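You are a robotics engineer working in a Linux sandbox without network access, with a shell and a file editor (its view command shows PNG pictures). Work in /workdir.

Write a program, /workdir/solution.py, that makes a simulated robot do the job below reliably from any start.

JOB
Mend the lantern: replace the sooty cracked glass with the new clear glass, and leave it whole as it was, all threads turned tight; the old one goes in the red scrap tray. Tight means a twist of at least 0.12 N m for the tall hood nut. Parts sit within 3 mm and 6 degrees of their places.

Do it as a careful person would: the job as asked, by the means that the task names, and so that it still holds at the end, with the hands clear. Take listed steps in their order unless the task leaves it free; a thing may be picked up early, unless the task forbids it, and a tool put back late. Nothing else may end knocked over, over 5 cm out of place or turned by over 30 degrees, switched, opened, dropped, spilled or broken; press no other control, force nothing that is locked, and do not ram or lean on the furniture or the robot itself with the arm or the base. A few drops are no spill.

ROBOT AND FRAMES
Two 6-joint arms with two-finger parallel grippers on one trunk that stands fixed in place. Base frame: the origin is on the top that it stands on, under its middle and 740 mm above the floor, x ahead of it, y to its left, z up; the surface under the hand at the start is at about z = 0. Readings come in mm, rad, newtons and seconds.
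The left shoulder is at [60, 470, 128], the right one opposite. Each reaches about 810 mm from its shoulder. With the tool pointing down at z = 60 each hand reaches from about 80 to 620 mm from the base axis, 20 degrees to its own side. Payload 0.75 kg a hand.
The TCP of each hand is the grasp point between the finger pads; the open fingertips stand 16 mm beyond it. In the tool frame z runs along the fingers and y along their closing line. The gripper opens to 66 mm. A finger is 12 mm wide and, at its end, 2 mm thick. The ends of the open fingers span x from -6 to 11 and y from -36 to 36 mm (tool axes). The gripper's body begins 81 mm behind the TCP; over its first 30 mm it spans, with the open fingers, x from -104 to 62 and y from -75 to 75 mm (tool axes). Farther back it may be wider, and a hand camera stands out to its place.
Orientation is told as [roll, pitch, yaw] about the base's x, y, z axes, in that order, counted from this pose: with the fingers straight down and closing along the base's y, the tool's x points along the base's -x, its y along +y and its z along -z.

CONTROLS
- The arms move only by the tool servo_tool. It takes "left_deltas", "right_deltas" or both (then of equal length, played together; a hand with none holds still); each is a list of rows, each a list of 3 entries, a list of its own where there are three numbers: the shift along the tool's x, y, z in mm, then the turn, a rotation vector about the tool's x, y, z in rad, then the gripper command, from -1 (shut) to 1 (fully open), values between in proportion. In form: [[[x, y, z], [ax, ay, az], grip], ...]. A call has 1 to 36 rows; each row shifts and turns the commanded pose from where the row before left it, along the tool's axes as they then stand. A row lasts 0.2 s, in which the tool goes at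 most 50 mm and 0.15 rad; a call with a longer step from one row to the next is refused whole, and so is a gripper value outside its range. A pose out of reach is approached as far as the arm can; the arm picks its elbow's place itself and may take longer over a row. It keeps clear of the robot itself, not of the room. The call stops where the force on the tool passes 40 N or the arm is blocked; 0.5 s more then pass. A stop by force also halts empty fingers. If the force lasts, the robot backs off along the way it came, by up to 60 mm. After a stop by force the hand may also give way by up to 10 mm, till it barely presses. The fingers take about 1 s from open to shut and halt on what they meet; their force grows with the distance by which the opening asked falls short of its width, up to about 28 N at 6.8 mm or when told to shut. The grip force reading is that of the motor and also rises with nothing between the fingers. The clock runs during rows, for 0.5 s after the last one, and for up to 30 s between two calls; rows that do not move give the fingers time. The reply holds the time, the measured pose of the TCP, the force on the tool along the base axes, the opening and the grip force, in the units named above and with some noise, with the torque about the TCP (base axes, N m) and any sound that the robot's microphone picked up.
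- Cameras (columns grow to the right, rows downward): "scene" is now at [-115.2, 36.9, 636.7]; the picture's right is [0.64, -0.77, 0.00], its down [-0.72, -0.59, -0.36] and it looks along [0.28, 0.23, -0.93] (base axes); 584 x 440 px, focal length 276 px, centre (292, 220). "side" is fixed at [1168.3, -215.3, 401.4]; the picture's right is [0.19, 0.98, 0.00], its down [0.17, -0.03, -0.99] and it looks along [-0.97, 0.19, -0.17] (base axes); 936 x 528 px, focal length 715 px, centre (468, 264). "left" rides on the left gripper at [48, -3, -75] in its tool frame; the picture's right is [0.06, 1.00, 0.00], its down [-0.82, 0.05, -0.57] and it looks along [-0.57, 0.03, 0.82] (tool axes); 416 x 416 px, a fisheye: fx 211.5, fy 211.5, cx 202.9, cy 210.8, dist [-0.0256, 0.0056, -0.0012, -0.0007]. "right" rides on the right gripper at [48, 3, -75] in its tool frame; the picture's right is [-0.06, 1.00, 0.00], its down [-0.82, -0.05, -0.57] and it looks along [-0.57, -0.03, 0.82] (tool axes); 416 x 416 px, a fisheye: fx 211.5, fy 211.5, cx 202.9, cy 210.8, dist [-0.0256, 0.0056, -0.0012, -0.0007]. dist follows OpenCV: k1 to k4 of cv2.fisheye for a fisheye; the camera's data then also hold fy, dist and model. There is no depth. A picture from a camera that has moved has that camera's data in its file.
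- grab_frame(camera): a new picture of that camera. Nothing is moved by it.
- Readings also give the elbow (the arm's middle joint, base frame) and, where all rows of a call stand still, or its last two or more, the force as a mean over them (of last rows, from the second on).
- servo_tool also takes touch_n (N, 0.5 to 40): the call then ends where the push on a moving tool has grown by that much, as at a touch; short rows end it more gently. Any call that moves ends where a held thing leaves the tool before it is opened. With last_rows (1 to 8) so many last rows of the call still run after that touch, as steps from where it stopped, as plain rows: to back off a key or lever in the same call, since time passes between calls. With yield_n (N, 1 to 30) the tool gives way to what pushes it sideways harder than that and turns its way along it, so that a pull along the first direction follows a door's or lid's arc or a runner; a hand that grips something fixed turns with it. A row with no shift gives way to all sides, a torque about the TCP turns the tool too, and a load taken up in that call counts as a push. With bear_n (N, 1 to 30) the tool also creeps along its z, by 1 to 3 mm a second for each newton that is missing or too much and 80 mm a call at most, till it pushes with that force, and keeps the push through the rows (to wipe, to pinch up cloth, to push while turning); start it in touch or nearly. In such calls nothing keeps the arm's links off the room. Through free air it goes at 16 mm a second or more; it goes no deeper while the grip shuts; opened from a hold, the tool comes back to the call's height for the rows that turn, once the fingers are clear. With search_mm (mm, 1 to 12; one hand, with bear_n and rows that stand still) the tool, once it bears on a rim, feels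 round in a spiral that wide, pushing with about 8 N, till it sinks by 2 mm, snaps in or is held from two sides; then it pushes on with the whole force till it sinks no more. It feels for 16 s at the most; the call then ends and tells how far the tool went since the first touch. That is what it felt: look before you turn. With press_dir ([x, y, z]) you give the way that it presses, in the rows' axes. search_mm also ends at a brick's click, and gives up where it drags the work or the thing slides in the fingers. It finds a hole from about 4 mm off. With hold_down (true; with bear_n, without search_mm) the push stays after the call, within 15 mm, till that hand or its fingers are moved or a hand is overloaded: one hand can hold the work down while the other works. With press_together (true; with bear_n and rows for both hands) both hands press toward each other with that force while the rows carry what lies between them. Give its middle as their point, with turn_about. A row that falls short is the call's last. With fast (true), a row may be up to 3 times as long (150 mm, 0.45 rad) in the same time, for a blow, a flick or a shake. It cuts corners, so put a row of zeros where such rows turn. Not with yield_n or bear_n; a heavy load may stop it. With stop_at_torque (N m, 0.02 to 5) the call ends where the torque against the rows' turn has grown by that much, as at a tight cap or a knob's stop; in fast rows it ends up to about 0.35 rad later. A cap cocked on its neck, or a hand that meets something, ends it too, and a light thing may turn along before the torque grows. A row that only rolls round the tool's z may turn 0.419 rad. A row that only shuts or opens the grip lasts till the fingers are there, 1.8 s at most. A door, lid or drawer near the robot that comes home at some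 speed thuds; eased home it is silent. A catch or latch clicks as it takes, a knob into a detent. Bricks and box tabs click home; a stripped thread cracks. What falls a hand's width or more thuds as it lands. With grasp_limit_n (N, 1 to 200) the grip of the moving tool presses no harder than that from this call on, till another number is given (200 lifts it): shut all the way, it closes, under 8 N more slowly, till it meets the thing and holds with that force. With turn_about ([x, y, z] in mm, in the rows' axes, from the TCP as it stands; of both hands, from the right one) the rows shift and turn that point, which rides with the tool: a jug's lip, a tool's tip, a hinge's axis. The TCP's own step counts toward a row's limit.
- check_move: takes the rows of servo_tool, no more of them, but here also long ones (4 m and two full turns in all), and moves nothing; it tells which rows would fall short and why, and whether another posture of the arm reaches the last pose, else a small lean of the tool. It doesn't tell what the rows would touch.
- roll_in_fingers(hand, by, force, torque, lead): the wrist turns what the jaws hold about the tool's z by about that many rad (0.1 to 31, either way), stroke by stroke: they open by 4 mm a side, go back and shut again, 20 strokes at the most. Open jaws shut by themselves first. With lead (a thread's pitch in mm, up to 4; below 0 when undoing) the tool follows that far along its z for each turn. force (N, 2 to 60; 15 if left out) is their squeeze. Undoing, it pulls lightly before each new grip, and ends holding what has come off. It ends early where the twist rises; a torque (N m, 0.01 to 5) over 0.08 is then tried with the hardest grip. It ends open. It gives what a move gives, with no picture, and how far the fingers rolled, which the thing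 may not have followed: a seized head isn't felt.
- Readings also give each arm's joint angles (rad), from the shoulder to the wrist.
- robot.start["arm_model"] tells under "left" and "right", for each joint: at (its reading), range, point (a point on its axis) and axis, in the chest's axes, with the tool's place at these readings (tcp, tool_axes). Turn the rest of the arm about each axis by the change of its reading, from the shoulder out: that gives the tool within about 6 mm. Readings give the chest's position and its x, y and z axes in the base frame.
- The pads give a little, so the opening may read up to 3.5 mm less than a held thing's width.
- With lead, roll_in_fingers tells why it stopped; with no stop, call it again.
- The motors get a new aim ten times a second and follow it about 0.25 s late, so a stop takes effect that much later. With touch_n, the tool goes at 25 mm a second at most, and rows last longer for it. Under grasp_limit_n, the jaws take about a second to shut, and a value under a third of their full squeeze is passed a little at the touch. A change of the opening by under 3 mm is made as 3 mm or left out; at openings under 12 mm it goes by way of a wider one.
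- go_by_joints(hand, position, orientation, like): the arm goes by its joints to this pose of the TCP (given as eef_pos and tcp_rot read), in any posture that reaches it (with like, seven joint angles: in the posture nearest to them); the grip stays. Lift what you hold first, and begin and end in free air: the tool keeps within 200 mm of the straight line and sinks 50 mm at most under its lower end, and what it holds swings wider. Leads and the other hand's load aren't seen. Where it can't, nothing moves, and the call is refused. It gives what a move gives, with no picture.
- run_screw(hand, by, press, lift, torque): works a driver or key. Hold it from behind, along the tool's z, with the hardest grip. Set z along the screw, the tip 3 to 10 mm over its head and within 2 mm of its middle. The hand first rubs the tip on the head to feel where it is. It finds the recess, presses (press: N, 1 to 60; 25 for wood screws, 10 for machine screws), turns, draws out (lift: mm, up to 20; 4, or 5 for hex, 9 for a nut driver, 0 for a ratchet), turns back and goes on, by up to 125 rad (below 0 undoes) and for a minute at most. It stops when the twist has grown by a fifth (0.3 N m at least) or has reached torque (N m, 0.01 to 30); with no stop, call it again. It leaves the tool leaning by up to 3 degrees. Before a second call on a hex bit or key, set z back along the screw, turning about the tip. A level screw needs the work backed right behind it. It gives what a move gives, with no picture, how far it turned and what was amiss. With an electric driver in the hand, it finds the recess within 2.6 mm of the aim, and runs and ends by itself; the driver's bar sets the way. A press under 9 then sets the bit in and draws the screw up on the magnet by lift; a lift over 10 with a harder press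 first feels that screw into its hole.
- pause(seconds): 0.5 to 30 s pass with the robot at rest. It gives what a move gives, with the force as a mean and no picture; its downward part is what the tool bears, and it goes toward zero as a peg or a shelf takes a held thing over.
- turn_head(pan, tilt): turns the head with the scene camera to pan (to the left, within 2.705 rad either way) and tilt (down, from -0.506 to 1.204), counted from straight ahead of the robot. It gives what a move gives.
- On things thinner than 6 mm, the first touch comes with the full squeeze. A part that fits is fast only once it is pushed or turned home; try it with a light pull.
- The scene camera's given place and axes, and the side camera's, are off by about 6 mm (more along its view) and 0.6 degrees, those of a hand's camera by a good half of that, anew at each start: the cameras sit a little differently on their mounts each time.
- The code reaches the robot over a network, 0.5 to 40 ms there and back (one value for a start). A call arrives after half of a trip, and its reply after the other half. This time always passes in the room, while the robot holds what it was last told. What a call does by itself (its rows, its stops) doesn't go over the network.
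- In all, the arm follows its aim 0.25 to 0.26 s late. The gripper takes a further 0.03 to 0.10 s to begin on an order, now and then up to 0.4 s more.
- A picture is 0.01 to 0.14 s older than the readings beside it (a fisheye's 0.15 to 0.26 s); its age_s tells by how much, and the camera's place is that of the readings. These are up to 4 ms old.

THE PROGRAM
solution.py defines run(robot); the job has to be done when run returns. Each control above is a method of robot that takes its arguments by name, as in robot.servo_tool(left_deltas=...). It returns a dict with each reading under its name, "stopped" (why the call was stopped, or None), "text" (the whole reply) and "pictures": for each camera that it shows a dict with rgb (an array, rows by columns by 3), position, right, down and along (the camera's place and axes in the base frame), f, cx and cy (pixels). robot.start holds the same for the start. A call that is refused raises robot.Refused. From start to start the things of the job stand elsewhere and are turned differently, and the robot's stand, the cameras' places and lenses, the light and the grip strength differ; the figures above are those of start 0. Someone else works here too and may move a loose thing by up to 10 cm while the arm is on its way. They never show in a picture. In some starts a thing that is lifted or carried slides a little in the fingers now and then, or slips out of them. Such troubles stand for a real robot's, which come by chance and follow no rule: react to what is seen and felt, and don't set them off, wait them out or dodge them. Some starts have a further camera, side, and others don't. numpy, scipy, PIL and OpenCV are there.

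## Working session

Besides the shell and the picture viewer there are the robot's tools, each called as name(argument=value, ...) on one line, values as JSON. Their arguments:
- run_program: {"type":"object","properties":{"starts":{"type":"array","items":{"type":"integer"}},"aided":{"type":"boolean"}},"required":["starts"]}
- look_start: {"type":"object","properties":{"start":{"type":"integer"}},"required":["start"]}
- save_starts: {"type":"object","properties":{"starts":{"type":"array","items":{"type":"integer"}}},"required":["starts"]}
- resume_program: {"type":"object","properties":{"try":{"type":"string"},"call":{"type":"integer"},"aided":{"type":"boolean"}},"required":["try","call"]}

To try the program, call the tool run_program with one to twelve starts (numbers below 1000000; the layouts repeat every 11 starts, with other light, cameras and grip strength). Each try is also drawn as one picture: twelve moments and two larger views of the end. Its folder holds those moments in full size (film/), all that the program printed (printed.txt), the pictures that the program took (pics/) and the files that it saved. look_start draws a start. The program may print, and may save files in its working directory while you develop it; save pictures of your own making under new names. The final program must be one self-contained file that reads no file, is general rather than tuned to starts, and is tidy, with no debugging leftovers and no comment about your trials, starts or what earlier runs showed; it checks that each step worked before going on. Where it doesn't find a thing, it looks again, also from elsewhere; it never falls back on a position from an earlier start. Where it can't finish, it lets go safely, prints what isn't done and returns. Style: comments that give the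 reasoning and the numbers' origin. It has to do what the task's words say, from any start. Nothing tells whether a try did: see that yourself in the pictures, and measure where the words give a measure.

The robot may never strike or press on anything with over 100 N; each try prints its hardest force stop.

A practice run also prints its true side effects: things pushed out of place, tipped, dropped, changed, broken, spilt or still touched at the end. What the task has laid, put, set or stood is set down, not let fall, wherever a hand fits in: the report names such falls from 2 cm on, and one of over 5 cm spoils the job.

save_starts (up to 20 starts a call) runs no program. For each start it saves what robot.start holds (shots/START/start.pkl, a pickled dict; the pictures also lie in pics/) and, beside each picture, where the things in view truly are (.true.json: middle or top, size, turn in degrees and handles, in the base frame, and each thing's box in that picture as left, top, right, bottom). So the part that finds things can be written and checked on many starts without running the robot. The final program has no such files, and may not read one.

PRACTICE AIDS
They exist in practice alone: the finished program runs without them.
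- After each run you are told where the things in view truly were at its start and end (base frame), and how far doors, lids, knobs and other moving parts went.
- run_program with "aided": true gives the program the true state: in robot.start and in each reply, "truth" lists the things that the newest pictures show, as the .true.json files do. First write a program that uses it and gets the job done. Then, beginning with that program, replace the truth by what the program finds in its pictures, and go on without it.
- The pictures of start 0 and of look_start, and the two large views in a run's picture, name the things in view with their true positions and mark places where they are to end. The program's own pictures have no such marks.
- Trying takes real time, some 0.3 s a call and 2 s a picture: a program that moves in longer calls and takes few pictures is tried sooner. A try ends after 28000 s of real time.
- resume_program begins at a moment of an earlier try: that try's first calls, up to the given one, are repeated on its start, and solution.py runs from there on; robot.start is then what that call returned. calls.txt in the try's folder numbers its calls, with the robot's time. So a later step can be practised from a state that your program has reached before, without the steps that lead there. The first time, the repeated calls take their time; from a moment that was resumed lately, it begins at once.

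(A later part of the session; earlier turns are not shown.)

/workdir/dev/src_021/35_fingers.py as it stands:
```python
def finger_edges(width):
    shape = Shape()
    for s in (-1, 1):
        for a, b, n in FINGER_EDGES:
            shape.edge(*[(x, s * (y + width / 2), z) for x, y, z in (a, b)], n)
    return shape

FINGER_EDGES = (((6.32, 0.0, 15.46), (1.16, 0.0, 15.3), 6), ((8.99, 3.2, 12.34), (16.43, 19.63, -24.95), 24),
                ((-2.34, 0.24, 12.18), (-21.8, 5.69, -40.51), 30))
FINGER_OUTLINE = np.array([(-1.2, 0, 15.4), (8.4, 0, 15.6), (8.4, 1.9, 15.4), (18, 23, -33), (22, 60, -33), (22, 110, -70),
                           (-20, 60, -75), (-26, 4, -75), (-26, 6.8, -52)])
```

```bash
cd /workdir; wc -l src/*.py; cat dev/build.sh; cat src/00_head.py src/10_geometry.py
```

```text
     7 src/00_head.py
   171 src/10_geometry.py
   347 src/20_vision.py
   129 src/30_parts.py
    18 src/35_fingers.py
   315 src/40_arm.py
   188 src/50_room.py
  1003 src/60_job.py
  2178 total
#!/bin/bash
# usage: build.sh [experiment.py]   (without: the final file, with the development lines taken out)
cd /workdir
if [ -n "$1" ]; then cat src/*.py dev/harness.py "$1" > solution.py; else cat src/*.py | grep -v '#D$' > solution.py; fi
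python3 -m py_compile solution.py
"""Mend the lantern: nuts, hood and collar off, the sooty glass into the tray, the clear one in, and all back on, tight.

The arms' readings are off by several millimetres and degrees, while the holes of hood and collar have 0.4 mm
of play on their studs.  So the head camera only finds things roughly.  Each arm then learns its own errors from
its hand camera, and every grip and every setting down is aimed from a picture taken just before it, and checked
by one taken just after.  A thing that has been moved, has slipped, or sits askew is found and handled anew.
"""
import collections
import contextlib
import copy
import functools
import itertools

import cv2
import numpy as np
from scipy.ndimage import gaussian_filter1d
from scipy.optimize import least_squares
from scipy.spatial.transform import Rotation

# ----------------------------------------------------------------------------------------------
# Geometry.  Lengths are in mm, angles in rad; a pose is a 4 x 4 matrix.
# ----------------------------------------------------------------------------------------------

UP = np.array([0.0, 0.0, 1.0])
FINGERS_DOWN = np.diag([-1.0, 1.0, -1.0])       # the tool's axes at roll = pitch = yaw = 0


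class Trouble(Exception):
    """A step that could not be done; the text says which."""


class Slip(Exception):
    """What the hand held has left its fingers."""


def rot_x(a):
    c, s = np.cos(a), np.sin(a)
    return np.array([[1.0, 0, 0], [0, c, -s], [0, s, c]])


def rot_y(a):
    c, s = np.cos(a), np.sin(a)
    return np.array([[c, 0, s], [0, 1.0, 0], [-s, 0, c]])


def rot_z(a):
    c, s = np.cos(a), np.sin(a)
    return np.array([[c, -s, 0], [s, c, 0], [0, 0, 1.0]])


def rot_exp(vector):
    return cv2.Rodrigues(np.array(vector, float))[0]


def rot_log(R):
    return Rotation.from_matrix(R).as_rotvec()


def pose(p=(0, 0, 0), R=np.eye(3)):
    T = np.eye(4)
    T[:3, :3], T[:3, 3] = R, p
    return T


def inv(T):
    return pose(-T[:3, :3].T @ T[:3, 3], T[:3, :3].T)


def apply(T, points):
    return np.asarray(points, float) @ T[:3, :3].T + T[:3, 3]


def nudge(v):
    """The pose made of a shift v[:3] and a rotation vector v[3:]."""
    return pose(v[:3], rot_exp(v[3:6]))


def twist(T):
    """The inverse of nudge."""
    return np.r_[T[:3, 3], rot_log(T[:3, :3])]


def moved(T, shift):
    """T shifted along the base axes."""
    return pose(T[:3, 3] + shift, T[:3, :3])


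def upright(xy, z=0.0, yaw=0.0):
    return pose([xy[0], xy[1], z], rot_z(yaw))


def pointing_down(p, yaw, lean=0.0):
    """A tool pose; lean swings the fingertips forward, the way that the hand camera looks."""
    return pose(p, rot_z(yaw) @ rot_y(-lean) @ FINGERS_DOWN)


def yaw_of(T):
    return np.arctan2(T[1, 0], T[0, 0])


def tilt_of(T):
    return np.arccos(min(abs(T[2, 2]), 1.0))


def stands(T):
    """Whether a thing is the right way up, if perhaps leaning."""
    return T[2, 2] > 0.85


def bearing(v):
    return np.arctan2(v[1], v[0])


def heading(a):
    return np.array([np.cos(a), np.sin(a)])


def wrap(a, period=2 * np.pi):
    return (a + period / 2) % period - period / 2


def norm(v):
    return np.linalg.norm(v, axis=-1)


def ramp(x, none, full):
    """0 at none, 1 at full."""
    return np.clip((x - none) / (full - none), 0, 1)


def straight(A, B, step=25.0, turn=0.1):
    """Poses from A (left out) to B on a straight line."""
    shift, spin = B[:3, 3] - A[:3, 3], rot_log(A[:3, :3].T @ B[:3, :3])
    n = int(max(1, np.ceil(norm(shift) / step), np.ceil(norm(spin) / turn)))
    return [pose(A[:3, 3] + shift * i / n, A[:3, :3] @ rot_exp(spin * i / n)) for i in range(1, n + 1)]


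class Linkage:
    """One arm's six joints.  The lengths are those between the points of robot.start["arm_model"]."""
    UPPER = np.array([60.0, 0.0, 300.0])
    FOREARM, HAND = 300.0, 199.8
    # The joints' ranges less room for their reading errors; the elbow also stays bent a little,
    # since a stretched arm cannot correct its reach.
    LOW = np.array([-2.9, -1.7, 0.42, -1.2, 0.35, -2.92])
    HIGH = np.array([2.9, 1.17, 2.9, 1.2, 2.15, 2.92])

    def __init__(self, side):
        self.sign = 1 if side == "right" else -1        # the left arm counts its rolls the other way
        self.shoulder = np.array([60.0, -470.0 * self.sign, 128.0])

    def chain(self, q):
        """Elbow, wrist and tool pose at the joint angles q."""
        s = self.sign
        upper = rot_z(s * q[0]) @ rot_y(q[1])
        fore = upper @ rot_y(q[2])
        tool = fore @ rot_z(s * q[3]) @ rot_y(q[4]) @ rot_z(s * q[5])
        elbow = self.shoulder + upper @ self.UPPER
        wrist = elbow + fore[:, 2] * self.FOREARM
        return elbow, wrist, pose(wrist + tool[:, 2] * self.HAND, tool)

    def forward(self, q):
        return self.chain(q)[2]

    def inverse(self, T):
        """The joint angles with the elbow up; beyond its reach the arm is stretched toward T."""
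        w = T[:3, 3] - self.HAND * T[:3, 2] - self.shoulder
        a, b, crank = norm(self.UPPER), self.FOREARM, np.arctan2(self.UPPER[0], self.UPPER[2])
        bend = np.arccos(np.clip((w @ w - a * a - b * b) / (2 * a * b), -1, 1))
        lift = np.arctan2(norm(w[:2]), w[2]) - np.arctan2(b * np.sin(bend), a + b * np.cos(bend))
        M = (rot_z(bearing(w)) @ rot_y(lift + bend)).T @ T[:3, :3]
        s = self.sign
        return np.array([s * bearing(w), lift - crank, bend + crank, s * np.arctan2(M[1, 2], M[0, 2]),
                         np.arccos(np.clip(M[2, 2], -1, 1)), s * np.arctan2(M[2, 1], -M[2, 0])])

    def allows(self, q):
        return bool(np.all(q > self.LOW) and np.all(q < self.HIGH))
```

```bash
cd /workdir; cat src/20_vision.py
```

```text
# ----------------------------------------------------------------------------------------------
# Pictures, and the fitting of known shapes to their edges.
# ----------------------------------------------------------------------------------------------

class Picture:
    """A camera's picture with its lens model; self.pose is the camera's pose in the base frame."""

    def __init__(self, data):
        self.rgb = np.asarray(data["rgb"], np.float32)
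        u, _, v = np.linalg.svd(np.column_stack([data["right"], data["down"], data["along"]]))
        self.pose = pose(data["position"], u @ v)
        self.f, self.dist = data["f"], data.get("dist")
        self.centre = np.array([data["cx"], data["cy"]]) - 0.5      # pixel middles at whole numbers
        rows, cols = self.rgb.shape[:2]
        self.clear = np.zeros((rows, cols), np.float32)             # 1 where the room is in view
        self.clear[3:-3, 3:-3] = 1
        if self.dist is not None:                                   # the fisheye's image circle
            self.clear[norm(np.dstack(np.meshgrid(np.arange(cols), np.arange(rows))) - self.centre) > 210] = 0
        self.screens = []       # shapes that hide what is behind them, each with its pose in the camera's frame

    def project(self, P):
        """Pixels of points given in the camera's frame."""
        if self.dist is None:
            return P[..., :2] / np.maximum(P[..., 2:], 1e-3) * self.f + self.centre
        r = np.maximum(norm(P[..., :2]), 1e-9)
        angle = np.arctan2(r, P[..., 2])
        a2, k = np.minimum(angle * angle, 1.7), self.dist
        angle = angle * (1 + a2 * (k[0] + a2 * (k[1] + a2 * (k[2] + a2 * k[3]))))
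        return P[..., :2] * (self.f * angle / r)[..., None] + self.centre

    def pixels(self, P):
        """Pixels of points given in the base frame."""
        return self.project(apply(inv(self.pose), P))

    def sample(self, uv, image=None, how=cv2.INTER_LINEAR):
        image = self.rgb if image is None else image
        flat = np.clip(uv, -50, 2000).astype(np.float32).reshape(-1, 2)
        spare = -len(flat) % 512                                    # remap wants a 2-D map of modest size
        grid = np.vstack([flat, np.zeros((spare, 2), np.float32)]).reshape(-1, 512, 2)
        out = cv2.remap(image, grid, None, how).reshape((-1,) + image.shape[2:])
        return out[:len(flat)].reshape(uv.shape[:-1] + image.shape[2:])

    def sees(self, uv):
        return self.sample(uv, self.clear) > 0.99

    def shows(self, P):
        """Which points (camera frame) are in view, and behind no screen."""
        hidden = [shape.hides(apply(inv(T), P), inv(T)[:3, 3]) for shape, T in self.screens]
        return self.sees(self.project(P)) & ~np.any(hidden, axis=0)

    def cover(self, P, margin=3):
        """Leave out the polygon P (camera frame) from all that is looked at."""
        outline = np.round(np.clip(self.project(P), -2000, 2000)).astype(np.int32)
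        cv2.fillPoly(self.clear, [outline], 0)
        cv2.polylines(self.clear, [outline], True, 0, 2 * margin)

    def cover_shape(self, shape, T):
        """Leave out all that a shape hides when it is at T (camera frame)."""
        for x, r, low, high in shape.solids:
            rims = apply(T, [(*(r * heading(a) + [x, 0]), z) for z in (low, high) for a in np.arange(0, 6.28, 0.13)])
            self.cover(rims[cv2.convexHull(self.project(rims).astype(np.float32), returnPoints=False)[:, 0]], 2)

    def tints(self):
        """Per pixel the logs of red over green, of blue over green, and of green, less the table's.

        The pale green table fills most of any view, so this takes out colour cast and exposure.
        """
        red, green, blue = np.log(cv2.GaussianBlur(self.rgb, (0, 0), 0.7) + 8).transpose(2, 0, 1)
        tints = np.dstack([red - green, blue - green, green])
        pale = (red < green - 0.02) & (red > green - 0.3) & (blue < green - 0.03) & (green > 4.2) & (self.clear > 0)
        return tints - np.median(tints[pale], axis=0) if pale.any() else tints

    def hues(self):
        """The same picture without its light and shade, which leaves just the edges between colours."""
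        picture = copy.copy(self)
        picture.rgb = self.rgb - self.rgb[..., 1:2]
        vars(picture).pop("slopes", None)
        return picture

    def slopes(self):
        """The colours' change per pixel to the right and downward, and how much darker a pixel is than its neighbours."""
        soft = cv2.GaussianBlur(self.rgb, (0, 0), 0.9)
        du, dv = (cv2.Sobel(soft, cv2.CV_32F, *d, scale=1 / 8) for d in ((1, 0), (0, 1)))
        return du, dv, 2 * cv2.Laplacian(soft.mean(2), cv2.CV_32F)

    def share(self, colour, P):
        """How well points (base frame) match a colour, from 0 to 1, and whether they are in view."""
        uv = self.pixels(P)
        return colour(*np.moveaxis(self.sample(uv, self.tints), -1, 0)), self.sees(uv)

    def edges(self, P, tangent, dark, reach):
        """Search across a curve (camera frame) for the nearest clear edge, or dark line, within reach pixels.

        Gives the edge's pixels, the normals, and the step in colour per pixel (0 for none found).
        """
        uv = self.project(P)
        along = self.project(P + 0.1 * tangent) - uv
        along /= np.maximum(norm(along), 1e-9)[:, None]
        normal = along[:, ::-1] * [1, -1]
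        s = np.arange(-reach - 3, reach + 3.01, 0.5)
        across = uv[:, None] + s[:, None] * normal[:, None]
        profile = sum(self.sample(across + k * along[:, None], how=cv2.INTER_CUBIC) for k in (-0.8, 0, 0.8)) / 3
        g = 2 * norm(gaussian_filter1d(profile, 1.2, axis=1, order=1))
        g[dark] = np.maximum(12 * gaussian_filter1d(profile[dark].mean(2), 1.6, axis=1, order=2, truncate=6), 0)
        inner = g[:, 1:-1]
        peak = (inner >= g[:, :-2]) & (inner > g[:, 2:]) & (np.abs(s[1:-1]) <= reach)
        score = peak * np.sqrt(inner) * np.exp(-0.5 * (s[1:-1] / (0.7 * reach)) ** 2)
        i, row = score.argmax(1) + 1, np.arange(len(P))
        before, top, after = g[row, i - 1], g[row, i], g[row, i + 1]
        found = (score.max(1) > 0) & (top > 4)                      # the grain stays under 4 levels a pixel
        offset = found * (s[i] + 0.25 * (before - after) / np.minimum(before - 2 * top + after, -1e-6))
        return uv + offset[:, None] * normal, normal, found * top


Curve = collections.namedtuple("Curve", "points tangents dark centred")


class Shape:
    """The edges of a thing in its own frame, and the cylinders along its z that can hide them."""

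    def __init__(self, *parts):
        self.curves, self.inner, self.walls, self.solids, self.boxes = [], [], [], [], []
        for part in parts:
            self.curves += part.curves
            self.walls += part.walls
            self.solids += part.solids

    def ring(self, r, z, x=0.0, arc=(0, 2 * np.pi), dark=False, bore=0.0):
        """An edge, or a thin dark line.  With a bore it lies inside a tube, and shows through its open top."""
        n = int(np.clip(r * 3, 14, 150) * (arc[1] - arc[0]) / (2 * np.pi)) + 1
        a = arc[0] + (np.arange(n) + 0.5) * (arc[1] - arc[0]) / n
        curve = Curve(np.column_stack([x + r * np.cos(a), r * np.sin(a), np.full(n, float(z))]),
                      np.column_stack([-np.sin(a), np.cos(a), 0 * a]), np.full(n, dark), x == 0)
        if bore:
            self.inner.append((curve, bore))
        else:
            self.curves.append(curve)
        return self

    def edge(self, a, b, n):
        along = np.subtract(b, a) / norm(np.subtract(b, a))
        self.curves.append(Curve(np.linspace(a, b, n), np.tile(along, (n, 1)), np.zeros(n, bool), False))
        return self

    def box(self, length, width, height, flare=0.0):
        """A plain box under the origin, narrower by flare at its foot.  Only its outline against the table counts."""
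        self.boxes.append((np.array([length, width]) / 2, height, flare))
        return self

    def solid(self, r, low, high, x=0.0):
        self.solids.append((x, r, low, high))
        return self

    def post(self, r, low, high, x=0.0):
        """A solid whose side shows an outline, which depends on where it is seen from."""
        self.walls.append((x, r, low, high))
        return self.solid(r, low, high, x)

    def at(self, x, z):
        """A copy that stands elsewhere in the plane y = 0."""
        other = Shape()
        other.curves = [c._replace(points=c.points + [x, 0, z], centred=c.centred and x == 0) for c in self.curves]
        other.walls, other.solids = ([(u + x, r, low + z, high + z) for u, r, low, high in cylinders]
                                     for cylinders in (self.walls, self.solids))
        return other

    def blank(self):
        """Just what it hides, with no edges."""
        part = Shape()
        part.solids = self.solids
        return part

    def rings(self):
        """Just the rings round the axis, which look alike however it is turned."""
        part = self.blank()
        part.curves = [c for c in self.curves if c.centred]
        return part

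    def hides(self, P, eye):
        sight = eye - P
        rise = np.where(np.abs(sight[:, 2]) < 1e-9, 1e-9, sight[:, 2])
        hidden = np.zeros(len(P), bool)
        for x, r, low, high in self.solids:                     # each taken 0.15 small, so as not to hide its own rim
            a, b = (low + 0.15 - P[:, 2]) / rise, (high - 0.15 - P[:, 2]) / rise
            first, last = np.maximum(np.minimum(a, b), 0), np.minimum(np.maximum(a, b), 1)
            off = P[:, :2] - [x, 0]
            t = np.clip(-(off * sight[:, :2]).sum(1) / np.maximum(norm(sight[:, :2]) ** 2, 1e-9), first, last)
            hidden |= (last > first) & (norm(off + t[:, None] * sight[:, :2]) < r - 0.15)
        return hidden

    def in_sight(self, T):
        """What a camera sees of the edges with the shape at T in its frame, as one Curve with flags for each point."""
        eye, outline = inv(T)[:3, 3], Shape(self)
        for x, r, low, high in self.walls:
            to_eye = eye[:2] - [x, 0]
            if norm(to_eye) > max(1.3 * r, 0.15 * abs(eye[2] - high)):      # seen end on, a side has no outline
                for side in (-1, 1):
                    px, py = [x, 0] + r * heading(bearing(to_eye) + side * np.arccos(r / norm(to_eye)))
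                    outline.edge((px, py, low + 1), (px, py, high - 1), int((high - low) / 4) + 2)
        for (half, height, flare), axis, side in itertools.product(self.boxes, (0, 1), (-1, 1)):
            foot = (side * eye[axis] - half[axis]) * height > flare * eye[2]        # that wall's outside is in view
            ends = np.full((2, 3), -height * foot)
            ends[:, axis] = side * (half[axis] - flare * foot)
            ends[:, 1 - axis] = (half[1 - axis] - 14) * np.array([-1, 1])           # short of its rounded corners
            outline.edge(*ends, 40)
        keep = [~self.hides(np.concatenate([c.points for c in outline.curves]), eye)]
        for curve, bore in self.inner:
            P = curve.points
            at_top = P[:, :2] + (eye[:2] - P[:, :2]) * P[:, 2:] / np.minimum(P[:, 2:] - eye[2], -1e-9)
            outline.curves.append(curve)
            keep.append((eye[2] > 0) & (norm(at_top) < bore - 1.5))
        columns = zip(*[c._replace(centred=np.full(len(c.points), c.centred)) for c in outline.curves])
        return Curve(*[np.concatenate(column)[np.concatenate(keep)] for column in columns])


def disc(radius, step):
    g = np.arange(-np.ceil(radius / step), np.ceil(radius / step) + 1) * step
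    points = np.dstack(np.meshgrid(g, g)).reshape(-1, 2)
    return points[norm(points) <= radius + step / 2]


def offsets(sideways=0.0, step=1.0, heights=(0.0,), turns=(0.0,), tilts=0.0):
    """Poses to try round a guess: a disc of shifts, at each of some heights, turns and tilts."""
    spins = [rot_exp([*tilt, 0]) @ rot_z(turn) for tilt in disc(tilts, 0.03) for turn in turns]
    shifts = np.array([(x, y, z) for x, y in disc(sideways, step) for z in heights])
    trials = np.tile(np.eye(4), (len(spins), len(shifts), 1, 1))
    trials[..., :3, :3], trials[..., :3, 3] = np.array(spins)[:, None], shifts
    return trials.reshape(-1, 4, 4)


def search(picture, shape, guess, trials, count=3):
    """Of the poses guess @ trial (camera frame), the few distinct ones whose outline meets most edges."""
    curve = shape.in_sight(guess)
    if len(curve.points) < 6 or not len(trials):
        return [guess]
    P, tangent, dark, _ = (column[::max(1, len(column) // 70)] for column in curve)
    poses = guess @ trials

    def pixels(points):
        return picture.project(points @ poses[:, :3, :3].transpose(0, 2, 1) + poses[:, None, :3, 3])

    uv = pixels(P)
    along = pixels(P + 0.1 * tangent) - uv
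    along /= np.maximum(norm(along), 1e-9)[..., None]
    du, dv, hollow = (picture.sample(uv, image) for image in picture.slopes)
    across = norm(du * along[..., 1:] - dv * along[..., :1]) - norm(du * along[..., :1] + dv * along[..., 1:])
    across = np.where(dark, hollow, across)
    seen = picture.sees(uv)
    # Capped, so that a whole faint outline beats a few glaring edges.
    score = (seen * across / (np.abs(across) + 4)).sum(1) / np.maximum(seen.sum(1), 0.6 * uv.shape[1])
    best = []
    while len(best) < count and score.max() > -2:
        best.append(poses[score.argmax()])
        score[norm(uv - uv[score.argmax()]).mean(1) < 3] = -2
    return best


class Fit:
    """A shape's pose in the camera's frame, found by pulling its outline onto the picture's edges.

    spread tells how far the first guess may be off: shift along and turn about the shape's own axes.  Afterwards
      support   is the share of the visible outline that lies on an edge, and contrast the same with faint edges
                counting less; keyed is the support of just those edges that tell how the shape is turned;
      seen      is the number of points in the picture, and shown their share of all that face the camera;
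      info      is the inverse covariance that the picture alone gives to the pose.
    """
    EDGE_NOISE = 0.25       # px, scatter of single edge points about a true outline

    def __init__(self, picture, shape, guess, spread, reaches=(5, 3, 2, 1.5)):
        self.pose, prior = guess, np.diag(1 / np.square(spread))
        self.info = np.zeros((6, 6))
        for reach in reaches:
            curve = shape.in_sight(self.pose)
            keep = picture.shows(apply(self.pose, curve.points)) if len(curve.points) else curve.dark
            P, tangent, dark, centred = (column[keep] for column in curve)
            self.seen, self.shown = len(P), len(P) / max(len(keep), 1)
            if self.seen < 6:
                self.support = self.contrast = self.keyed = 0.0
                return
            uv, normal, step = picture.edges(apply(self.pose, P), tangent @ self.pose[:3, :3].T, dark, reach)

            def misses(T):
                return ((picture.project(apply(T, P)) - uv) * normal).sum(1)

            noise = max(self.EDGE_NOISE, reach / 6)
            for scale in noise * np.array([4, 2, 1.4, 1, 1]):       # from lenient to strict with outliers
                miss = misses(self.pose)
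                J = np.column_stack([(misses(self.pose @ nudge(d)) - miss) / 1e-4 for d in np.eye(6) * 1e-4])
                weight = np.minimum(step / 16, 1) ** 2 / (1 + (miss / scale) ** 2) / noise ** 2
                self.info = J.T @ (J * weight[:, None])
                pull = J.T @ (weight * miss) + prior @ twist(inv(guess) @ self.pose)
                self.pose = self.pose @ nudge(-np.linalg.solve(self.info + prior, pull))
        met = (step > 0) & (np.abs(misses(self.pose)) < 0.6)
        self.support, self.contrast = met.mean(), np.mean(met * np.minimum(step / 30, 1))
        self.keyed = met[~centred].sum() / max((~centred).sum(), 12)

    @property
    def merit(self):
        """For choosing among fits: the few keyed edges count extra, and a handful of points lie on edges by chance."""
        return (self.support + self.keyed / 2) * min(self.seen / 30, 1)


def locate(picture, shape, guess, spread, trials, reaches=(4, 2.5, 1.5)):
    """The best fit from several offsets (base axes) to a guess (base frame); its place is its pose in the base frame."""
    picture = picture.hues if shape.boxes else picture
    axes = pose(R=guess[:3, :3])
    starts = search(picture, shape, inv(picture.pose) @ guess, inv(axes) @ trials @ axes)
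    fit = best_of(Fit(picture, shape, T, spread, reaches) for T in starts)
    fit.place = picture.pose @ fit.pose
    return fit


def best_of(fits):
    return max(fits, key=lambda fit: fit.merit)


class Pattern:
    """Points of an upright thing that show a colour, and points round it that do not."""

    def __init__(self, colour, inside, outside):
        self.colour, self.points = colour, np.vstack([inside, outside])
        self.weights = np.r_[np.full(len(inside), 1 / len(inside)), np.full(len(outside), -1 / len(outside))]

    def find(self, pictures, middle, half, step, turns=(0.0,), heights=(0.0,)):
        """Its best place within half of middle (x, y, z): the score, up to 1, and the pose."""
        rim, n = int(norm(self.points[:, :2]).max() / step) + 2, 2 * int(half / step) + 1
        g = (np.arange(n + 2 * rim) - rim - n // 2) * step
        xy = np.dstack(np.meshgrid(middle[0] + g, middle[1] + g, indexing="ij"))
        places = xy[rim:-rim, rim:-rim]
        allowed = norm(places - middle[:2]) <= half
        best = (-1.0, pose(middle))
        for z in middle[2] + np.array(heights):
            plans = {}
            for level in np.unique(self.points[:, 2]):
                views = [p.share(self.colour, np.dstack([xy, np.full(xy.shape[:2], z + level)])) for p in pictures]
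                plans[level] = sum(seen * (match - 0.5) for match, seen in views) / np.maximum(
                    sum(seen for _, seen in views), 1)
            for turn in turns:
                cells = np.round((self.points @ rot_z(turn).T)[:, :2] / step).astype(int) + rim
                score = allowed * sum(w * plans[level][i:i + n, j:j + n]
                                      for (i, j), level, w in zip(cells, self.points[:, 2], self.weights))
                if score.max() > best[0]:
                    best = score.max(), upright(places.reshape(-1, 2)[score.argmax()], z, turn)
        return best
```

```bash
cd /workdir; cat src/30_parts.py src/35_fingers.py
```

```text
# ----------------------------------------------------------------------------------------------
# The things of the job.  Each has its origin in the middle of its top.  The sizes were measured
# on pictures of the calibrated hand camera, the colours as Picture.tints gives them.
# ----------------------------------------------------------------------------------------------

def table_green(red, blue, light):
    return ramp(np.hypot(red, blue), 0.09, 0.05) * ramp(light, -1.0, -0.7)


def enamel_green(red, blue, light):
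    return ramp(red, -0.15, -0.35)


def brass_yellow(red, blue, light):
    return ramp(blue, -0.25, -0.45) * ramp(red, 0.05, 0.15) * ramp(red + blue, 0.15, 0.0)


def tray_red(red, blue, light):
    return ramp(red, 0.35, 0.5) * ramp(red + blue, 0.3, 0.5) * ramp(light, -1.4, -1.0)


def board_orange(red, blue, light):
    return ramp(red, 0.12, 0.2) * ramp(red, 0.6, 0.5) * ramp(blue, 0.03, -0.05) * ramp(light, -0.9, -0.6)


def paper_white(red, blue, light):
    return ramp(np.minimum(red, blue), 0.02, 0.06) * ramp(red, 0.3, 0.2) * ramp(light, -0.6, -0.3)


def circles(radii, z, n=24):
    return np.array([(*(r * heading(2 * np.pi * i / n)), z) for r in radii for i in range(n)])


def frames(length, width, insets, z):
    """Points along a rectangle's sides, at each inset from them."""
    return np.array([(*(np.array(p) * s * [length / 2 - d, width / 2 - d]), z) for d in insets for s in (-1, 1)
                     for t in np.linspace(-0.8, 0.8, 6) for p in ((t, 1), (1, t))])


class Kind:
    """What is known beforehand about one kind of thing."""

    def __init__(self, height, radius, shape=None, pattern=None, period=0.0, seat=None, grip=None):
        self.height, self.radius, self.shape, self.pattern = height, radius, shape, pattern
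        self.period = period        # the turn after which it looks the same; 0 for a round thing
        self.seat = seat            # the height of its top over the table when it is on the lantern
        if grip:
            # Its width between the pads, the opening to come down with, the TCP's height over its top, and
            # the squeeze in N.
            self.width, self.opening, self.grip_z, self.squeeze = grip

    def span(self, T):
        """The heights of its lowest and of its highest point at the pose T."""
        slant = np.sqrt(max(1 - T[2, 2] ** 2, 0))
        z = [apply(T, (x, 0, end))[2] + s * r * slant for x, r, *ends in self.shape.solids for end in ends for s in (-1, 1)]
        return min(z), max(z)


STUD_X, STUD_R, HOLE_R = 52.0, 2.9, 3.3


def tank_shape():
    """The deck, the mantle, and the two rods, each with a shoulder for the collar and a chamfered stud above it."""
    shape = Shape().ring(58.0, -83.5).solid(58.0, -86.0, -83.5).solid(12.0, -83.5, -24.0)
    for x in (-STUD_X, STUD_X):
        shape.post(2.6, -80.0, -16.0, x).ring(5.8, -13.3, x).solid(5.8, -16.0, -13.3, x)
        shape.post(STUD_R, -13.0, -1.5, x).ring(1.6, 0.0, x)
    return shape


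def glass_shape():
    """A tube's rim."""
    return Shape().ring(29.0, 0.0).ring(26.0, 0.0).solid(29.0, -70.0, 0.0)


def clear_glass_shape():
    """The clear glass's rim is faint.  Inside, its foot and the dark seams of its two rim bands tell how it leans."""
    shape = glass_shape().ring(26.0, -70.0, bore=26.0)
    return shape.ring(29.0, -12.0, dark=True, bore=26.0).ring(29.0, -58.0, dark=True, bore=26.0)


def collar_shape():
    """A tube on a disc with two ears."""
    shape = Shape().ring(15.8, 0.0).ring(19.0, 0.0).solid(19.0, -16.0, 0.0).solid(37.0, -19.0, -16.0)
    for s in (-1, 1):
        shape.ring(37.0, -16.3, arc=s * np.pi / 2 + np.array([-1.28, 1.28])).ring(HOLE_R, -16.0, s * STUD_X)
        shape.edge((s * 61.0, -5.0, -16.3), (s * 61.0, 5.0, -16.3), 6)
        for y in (-9.0, 9.0):
            shape.edge((s * 38.0, y, -16.3), (s * 57.0, y, -16.3), 12)
        for x in (38.0, 45.0, 52.0):
            shape.solid(9.0, -19.0, -16.0, s * x)
    return shape


def hood_shape():
    """A flat brim with two holes, and a dome."""
    shape = Shape().ring(64.0, -26.6).solid(64.0, -29.0, -26.6).solid(25.0, -26.6, -7.0).solid(16.0, -7.0, -2.0)
    return shape.ring(HOLE_R, -26.6, -STUD_X).ring(HOLE_R, -26.6, STUD_X)


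def nut_shape(lying=False):
    """A knurled head on a thinner shank.  Its bore does not show from above when it lies on its side."""
    shape = Shape().ring(11.0, 0.0).post(11.0, -12.0, 0.0).ring(11.0, -12.0).post(6.5, -30.0, -12.0).ring(6.5, -30.0)
    return shape if lying else shape.ring(2.7, 0.0).ring(2.7, -30.0)


def leaflet_points(across, heights):
    """Points of the leaflet's sheet, which leans back by 31 degrees; across is a list of y."""
    return np.array([(0.6 * z, y, z) for z in heights for y in across])


TANK = Kind(149.0, 66.0, tank_shape(), period=np.pi)
GLASS = Kind(70.0, 29.0, glass_shape(), seat=136.0, grip=(58.0, 66.0, -8.0, 16))
COLLAR = Kind(19.0, 62.0, collar_shape(), period=np.pi, seat=155.0, grip=(37.6, 52.0, 2.5, 20))
HOOD = Kind(29.0, 64.0, hood_shape(), Pattern(enamel_green, circles((44, 52, 60), -26.6), circles((68, 75), -26.6)),
            np.pi, seat=168.0, grip=(49.7, 66.0, -6.0, 20))
NUT = Kind(30.0, 11.0, nut_shape(), Pattern(brass_yellow, circles((5, 8.5), 0.0, 12), circles((18,), 0.0, 12)),
           seat=172.0, grip=(21.0, 32.0, 3.0, 10))
TRAY = Kind(25.0, 85.0, Shape().box(131.0, 111.0, 25.0, 4.0),
            Pattern(tray_red, frames(130, 110, (6, 16, 35), 0.0), frames(130, 110, (-8, -16), 0.0)), np.pi)
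# The board's sides are too dark to show a colour, so its outline is that of its top.
BOARD = Kind(8.0, 78.0, Shape().box(110.0, 110.0, 0.0),
             Pattern(board_orange, frames(110, 110, (4, 12, 30), 0.0), frames(110, 110, (-5, -12), 0.0)), np.pi / 2)
LEAFLET = Pattern(paper_white, leaflet_points(np.linspace(-200, 200, 9), (15, 75, 135, 195, 255)),
                  np.vstack([leaflet_points((-230, 230), (15, 75, 135, 195, 255)),
                             leaflet_points(np.linspace(-200, 200, 5), (-15, 290))]))



# One finger in the tool frame, with y counted outward from its pad, as the hand camera shows it: three sharp
# edges (their ends, and how many points to fit), and an outline that covers all of it.
FINGER_EDGES = (((6.32, 0.0, 15.46), (1.16, 0.0, 15.3), 6), ((8.99, 3.2, 12.34), (16.43, 19.63, -24.95), 24),
                ((-2.34, 0.24, 12.18), (-21.8, 5.69, -40.51), 30))
FINGER_OUTLINE = np.array([(-1.2, 0, 15.4), (8.4, 0, 15.6), (8.4, 1.9, 15.4), (18, 23, -33), (22, 60, -33),
                           (22, 110, -70), (-20, 60, -75), (-26, 4, -75), (-26, 6.8, -52)])


def finger_edges(width):
    """Both fingers at this opening."""
    shape = Shape()
    for s in (-1, 1):
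        for a, b, n in FINGER_EDGES:
            shape.edge(*[(x, s * (y + width / 2), z) for x, y, z in (a, b)], n)
    return shape
```

```bash
cd /workdir; cat src/40_arm.py
```

```text
# ----------------------------------------------------------------------------------------------
# The arms.
# ----------------------------------------------------------------------------------------------

def camera_mount(side):
    """The hand camera's nominal pose in the tool frame, from the robot's data."""
    s = 1 if side == "right" else -1
    u, _, v = np.linalg.svd([[-0.06 * s, -0.8167, -0.574], [0.9982, -0.049 * s, -0.0346 * s], [0, -0.575, 0.818]])
    return pose([48.0, 2.8 * s, -74.3], u @ v)


class Calibration:
    """What the pictures have taught about an arm: where its tool and camera truly are.

    The joints' readings are off by amounts that stay the same through a start, shoulder and elbow
    sag with the reach, and the camera sits off its mount.  These 14 numbers are fitted, along with
    the place of one upright thing (the mark), to sightings of it and of the hand's own fingers.
    """
    SPREAD = np.r_[0.025, 0.015, 0.025, 0.05, 0.025, 0.05,      # joint offsets: together the stated 2 to 6 degrees
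                   3.0, 3.0, 7.0, 0.005, 0.005, 0.005,          # camera: the stated 3 mm and 0.3 degrees
                   0.005, 0.01,                                 # sag at full reach
                   8.0, 8.0, 0.2, 0.1]                          # the mark: x, y as surveyed, its known height, its turn
    # What the readings cannot repeat: an encoder step is 0.0015 rad, and the gears have play.
    SLACK = np.diag(np.square([0.35, 0.35, 0.35, 0.003, 0.003, 0.003]))
    FINGER_SLACK = np.diag(np.square([0.15, 0.15, 0.15, 0.002, 0.002, 0.002]))

    def __init__(self, links, side):
        self.links, self.nominal = links, camera_mount(side)
        self.values, self.surveyed = np.zeros(18), np.eye(4)
        self.sightings, self.fingers = [], None

    def error(self, q, v=None):
        """True joint angles less the readings."""
        v = self.values if v is None else v
        upper, fore = np.sin(q[1] + 0.2), np.sin(q[1] + q[2])
        return v[:6] + np.r_[0, v[12] * (upper + fore) / 2, v[13] * fore, 0, 0, 0]

    def mount(self, v=None):
        return self.nominal @ nudge((self.values if v is None else v)[6:12])

    def mark(self, v=None):
        v = self.values if v is None else v
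        return self.surveyed @ pose(v[14:17], rot_z(v[17]))

    def true_pose(self, q, v=None):
        return self.links.forward(q + self.error(q, v))

    def readings_for(self, T):
        q = self.links.inverse(T)
        return q - self.error(q - self.error(q))

    def begin(self, mark):
        """Start afresh on a mark that stands at about this pose."""
        self.surveyed, self.sightings = mark, []
        self.values[14:] = 0

    @staticmethod
    def weights(fit, slack):
        return np.linalg.cholesky(np.linalg.inv(np.linalg.inv(fit.info + 1e-6 * np.eye(6)) + slack)).T

    def saw_mark(self, q, fit):
        """Take in a sighting.  Gives the worst of all sightings' misses, in units of their expected scatter."""
        self.sightings.append((q, inv(fit.pose), self.weights(fit, self.SLACK)))
        return self.solve()

    def saw_fingers(self, fit):
        self.fingers = fit
        self.solve()

    def solve(self):
        fingers = [(inv(fit.pose), self.weights(fit, self.FINGER_SLACK)) for fit in [self.fingers] if fit]

        def misses(v):
            mount, mark = self.mount(v), self.mark(v)
            return np.concatenate(
                [v / self.SPREAD] + [W @ twist(seen @ inv(mount)) for seen, W in fingers]
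                + [W @ twist(seen @ inv(self.true_pose(q, v) @ mount) @ mark) for q, seen, W in self.sightings])

        self.values = least_squares(misses, self.values, x_scale=self.SPREAD, loss="soft_l1", f_scale=2.0, max_nfev=20).x
        return np.abs(misses(self.values)[len(self.values):]).max()


class Arm:
    """An arm that is moved by true poses: calibration and the joints' friction are allowed for."""
    # Half the band in which a joint's friction lets its command move without it, from small steps to and fro.
    PLAY = np.radians([0.1, 0.42, 0.3, 0.16, 0.2, 0.1])

    def __init__(self, robot, side):
        self.robot, self.side = robot, side
        self.links = Linkage(side)
        self.cal, self.calibrated = Calibration(self.links, side), False
        self.load, self.grasp = None, None          # the thing that it holds, and that thing's pose in the tool frame
        self.take(robot.start)
        self.grip = float(np.clip(self.width / 33.0 - 1, -1, 1))
        self.forget_command()

    # -- state

    def take(self, reply):
        s = self.side
        axes = Rotation.from_euler("xyz", reply[s + "_tcp_rot"]).as_matrix() @ FINGERS_DOWN
        self.q = self.links.inverse(pose(reply[s + "_eef_pos"], axes))
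        self.width = reply[s + "_gripper_width"]
        self.force = np.array(reply.get(s + "_mean force", reply[s + "_wrist_force"]))
        self.twisting = -np.array(reply[s + "_ft_torque"]) @ axes[:, 2]     # N m against a roll about the tool's z
        self.reply = reply
        if self.load and self.width < self.load.kind.width - 6:
            self.forget_command()
            raise Slip

    def forget_command(self):
        """After a stop the robot takes the measured pose for the commanded one."""
        self.command, self.lean = self.q.copy(), np.zeros(6)

    @property
    def tool(self):
        return self.cal.true_pose(self.q)

    def azimuth(self, p):
        return bearing(p[:2] - self.links.shoulder[:2])

    def distance(self, p):
        return norm(p[:2] - self.links.shoulder[:2])

    def reaches(self, T):
        return self.links.allows(self.cal.readings_for(T))

    # -- moving

    def rows(self, commands, step=45.0, turn=0.14):
        """The rows that lead through these joint angles; the robot takes 50 mm and 0.15 rad a row."""
        rows, last = [], self.links.forward(self.command)
        for q in commands:
            for T in straight(last, self.links.forward(q), step, turn):
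                change = twist(inv(last) @ T)
                rows.append([change[:3].tolist(), change[3:].tolist(), self.grip])
                last = T
        return rows

    def run_rows(self, rows, **options):
        """Gives why the rows did not run to their end, or None."""
        for i in range(0, len(rows), 36):
            self.take(self.robot.servo_tool(**{self.side + "_deltas": rows[i:i + 36]}, **options))
            if self.reply["stopped"] or "out of reach" in self.reply["text"]:
                why = self.reply["stopped"] or "out of reach"
                self.forget_command()
                if self.load:
                    self.pause(1.0)     # if it has slipped out, the fingers show that by shutting
                return why
        return None

    def send(self, commands, **options):
        """Run through a list of commanded joint angles.  Gives why it stopped, or None."""
        before, lag = self.q, self.command - self.q
        stopped = self.run_rows(self.rows(commands), **options)
        if not stopped:
            self.command = commands[-1]
            crept = np.clip(self.lean + (self.command - self.q - lag) / self.PLAY, -1, 1)
            self.lean = np.where(np.abs(self.q - before) > np.radians(0.1), np.sign(self.q - before), crept)
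        return stopped

    def follow(self, joints, rest=1, **options):
        """Go through the given readings, with each joint's command led by its friction's band."""
        commands, last, lean = [], self.q, self.lean
        bias = self.command - self.q - self.lean * self.PLAY
        for q in joints:
            turning = np.abs(q - last) > np.radians(0.04)
            lean = np.where(turning, np.sign(q - last), lean)
            last = np.where(turning, q, last)
            commands.append(q + bias + lean * self.PLAY)
        return self.send(commands + commands[-1:] * rest, **options)

    def go(self, T, step=10.0, **options):
        """A straight move to the true pose T."""
        return self.follow([self.cal.readings_for(P) for P in straight(self.tool, T, step)], **options)

    def miss(self, T, point):
        """How far a point of the tool is from where the pose T has it, and the turn that is missing (base axes)."""
        now = self.tool
        return apply(T, point) - apply(now, point), rot_log(T[:3, :3] @ now[:3, :3].T)

    def creep(self, shift, turn, point):
        """A small shift of a point of the tool, and a turn about the vertical, with the wrist's bends left alone.

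        Those two joints stick and then jump by half a degree, which is 2 mm at the fingertips.
        """
        now = self.tool
        joints = [0, 1, 2, 5] if turn else [0, 1, 2]
        effects = []
        for j in joints:
            T = self.cal.true_pose(self.q + 1e-4 * np.eye(6)[j])
            effects.append(np.r_[apply(T, point) - apply(now, point), rot_log(T[:3, :3] @ now[:3, :3].T)[2]] / 1e-4)
        q = self.q.copy()
        q[joints] += 0.8 * np.linalg.solve(np.array(effects).T[:len(joints)], np.r_[shift, turn][:len(joints)])
        return self.follow([q], rest=0)

    def settle(self, T, point=(0, 0, 0), within=0.4, arm=0.0, heights=1.2):
        """Small steps till a point of the tool is where the pose T has it.  Gives the miss sideways.

        arm is how far from that point something else has to be in place, so that the turn about the vertical
        counts too.  The joints stick and slip, so each step is partly chance, and the demand eases as steps are spent.
        """
        force = self.force
        for attempt in range(20):
            shift, turn = self.miss(T, point)
            slack = within * (1 + attempt / 8)
            high, turned = abs(shift[2]) > heights * (1 + attempt / 8), abs(turn[2]) * arm > 0.8 * slack
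            if attempt < 4 and norm(turn[:2]) > 0.015:
                stopped = self.follow([self.q + 0.85 * (self.cal.readings_for(T) - self.q)], rest=0)
            elif high or turned or norm(shift[:2]) > slack:
                stopped = self.creep(shift * [1, 1, high], turn[2] * turned, point)
            else:
                break
            if stopped or norm(self.force - force) > 18:        # more than friction: something is in the way
                break
        return norm(self.miss(T, point)[0][:2])

    def lower(self, T, point, entry=0.0, within=0.4, arm=0.0, beyond=7.0, bearing_n=5.0):
        """Let what is held down toward the pose T till it bears on something with bearing_n, or is beyond T.

        It is steered over its place till it is entry above T, where it meets what guides it; the hand starts
        6 mm or more above that.  Gives the height over T at which it ended.
        """
        pushes, lags, steered = [], [], False
        trace = []  #D
        for _ in range(150):
            shift = self.miss(T, point)[0]
            height = -shift[2]
            if not steered and height < entry + 5.0:
                self.settle(moved(T, max(height, entry + 3.5) * UP), point, within, arm, heights=2.5)
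                steered = True
                note('  steered', self.miss(T, point)[0], np.degrees(self.miss(T, point)[1]))  #D
                continue
            if steered and entry and height > entry - 2:
                stopped = self.creep([*shift[:2], -1.8], 0.0, point)
            else:
                above = self.tool if steered else moved(T, height * UP)
                stopped = self.follow([self.cal.readings_for(moved(above, -1.8 * UP))], rest=0)
            trace.append([*self.miss(T, point)[0], self.force[2]])  #D
            if stopped:
                break
            # While it sinks freely, the force reads the joints' friction alone: 3 N or more.  Once it bears, the force
            # grows by 2 N a mm, though it may go on sinking as the thing slides in the fingers.  Where there should be
            # nothing to bear on, it takes more than friction's changes to be believed.
            sunk = -self.miss(T, point)[0][2]
            sinks = height - sunk > 0.9
            excess = self.force[2] - max(np.percentile(pushes or [7.0], 75), 3.0)
            if excess > bearing_n + 1.5 * sinks + 7.0 * (not steered) or sunk < -beyond:
                if lags:
                    self.send([self.q + np.median(lags[-5:], axis=0)])      # take the push off before the fingers open
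                break
            if sinks and (excess < 0.6 * bearing_n or not steered):
                pushes.append(self.force[2])
                lags.append(self.command - self.q)
        note('  trace', ' | '.join('%.1f %.1f %.1f %.0f' % tuple(t) for t in trace))  #D
        return -self.miss(T, point)[0][2]

    def roll(self, angle, rate=0.4, **options):
        """Turn the wrist alone, about the tool's z, by rate a row at the most."""
        n = int(np.ceil(abs(angle) / rate))
        stopped = self.run_rows([[[0, 0, 0], [0, 0, angle / n], self.grip]] * n, **options) if n else None
        if n and not stopped:
            self.command = self.command + np.r_[np.zeros(5), self.links.sign * angle]
            self.lean = np.r_[self.lean[:5], np.sign(self.links.sign * angle)]
        return stopped

    def open_to(self, width):
        self.grip = float(np.clip(width / 33.0 - 1, -1, 1))
        self.send([self.command])

    def shut(self, squeeze):
        self.grip = -1.0
        self.send([self.command], grasp_limit_n=squeeze)

    def pause(self, seconds=0.5):
        self.take(self.robot.pause(seconds=seconds))

    def steady_twist(self, n=6):
        """The twist on the wrist as a mean: single readings scatter by 0.025 N m."""
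        readings = [self.twisting]
        while len(readings) < n:
            self.pause()
            readings.append(self.twisting)
        return np.mean(readings)

    # -- looking

    def look(self, at_fingers=False):
        """A picture of the hand camera, with its calibrated pose and with the fingers left out."""
        self.pause()        # a picture is up to 0.26 s old, and the arm is as late again
        picture = Picture(self.robot.grab_frame(camera=self.side)["pictures"][self.side])
        if at_fingers:
            self.measure_fingers(picture)
        picture.pose = self.tool @ self.cal.mount()
        for s in (-1, 1):
            corners = (FINGER_OUTLINE + [0, self.width / 2, 0]) * [1, s, 1]
            outline = np.vstack([np.linspace(a, b, 6) for a, b in zip(corners, np.roll(corners, -1, 0))])
            picture.cover(apply(inv(self.cal.mount()), outline))
        picture.clear[345:] = 0                                     # the gripper's body
        return picture

    def measure_fingers(self, picture):
        """The empty fingers' edges tell where the camera sits on the hand.

        Their ribs make faint edges 3 mm inside the true ones, so the fit with the most contrast of all
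        pictures is kept; the fingers stand out best against the pale table.
        """
        shape = finger_edges(self.width)
        starts = search(picture, shape, inv(self.cal.nominal), offsets(9.0, 1.0, np.arange(-18.0, 19.0, 2.0)), 8)
        fit = max((Fit(picture, shape, T, [4, 4, 4, 0.005, 0.005, 0.005], (4, 2.5, 1.5)) for T in starts),
                  key=lambda f: f.contrast)
        note('  fingers', fit.support, fit.contrast, twist(inv(self.cal.nominal) @ inv(fit.pose))[:3])  #D
        if fit.support > 0.88 and fit.contrast > (self.cal.fingers.contrast if self.cal.fingers else 0.7):
            self.cal.saw_fingers(fit)
```

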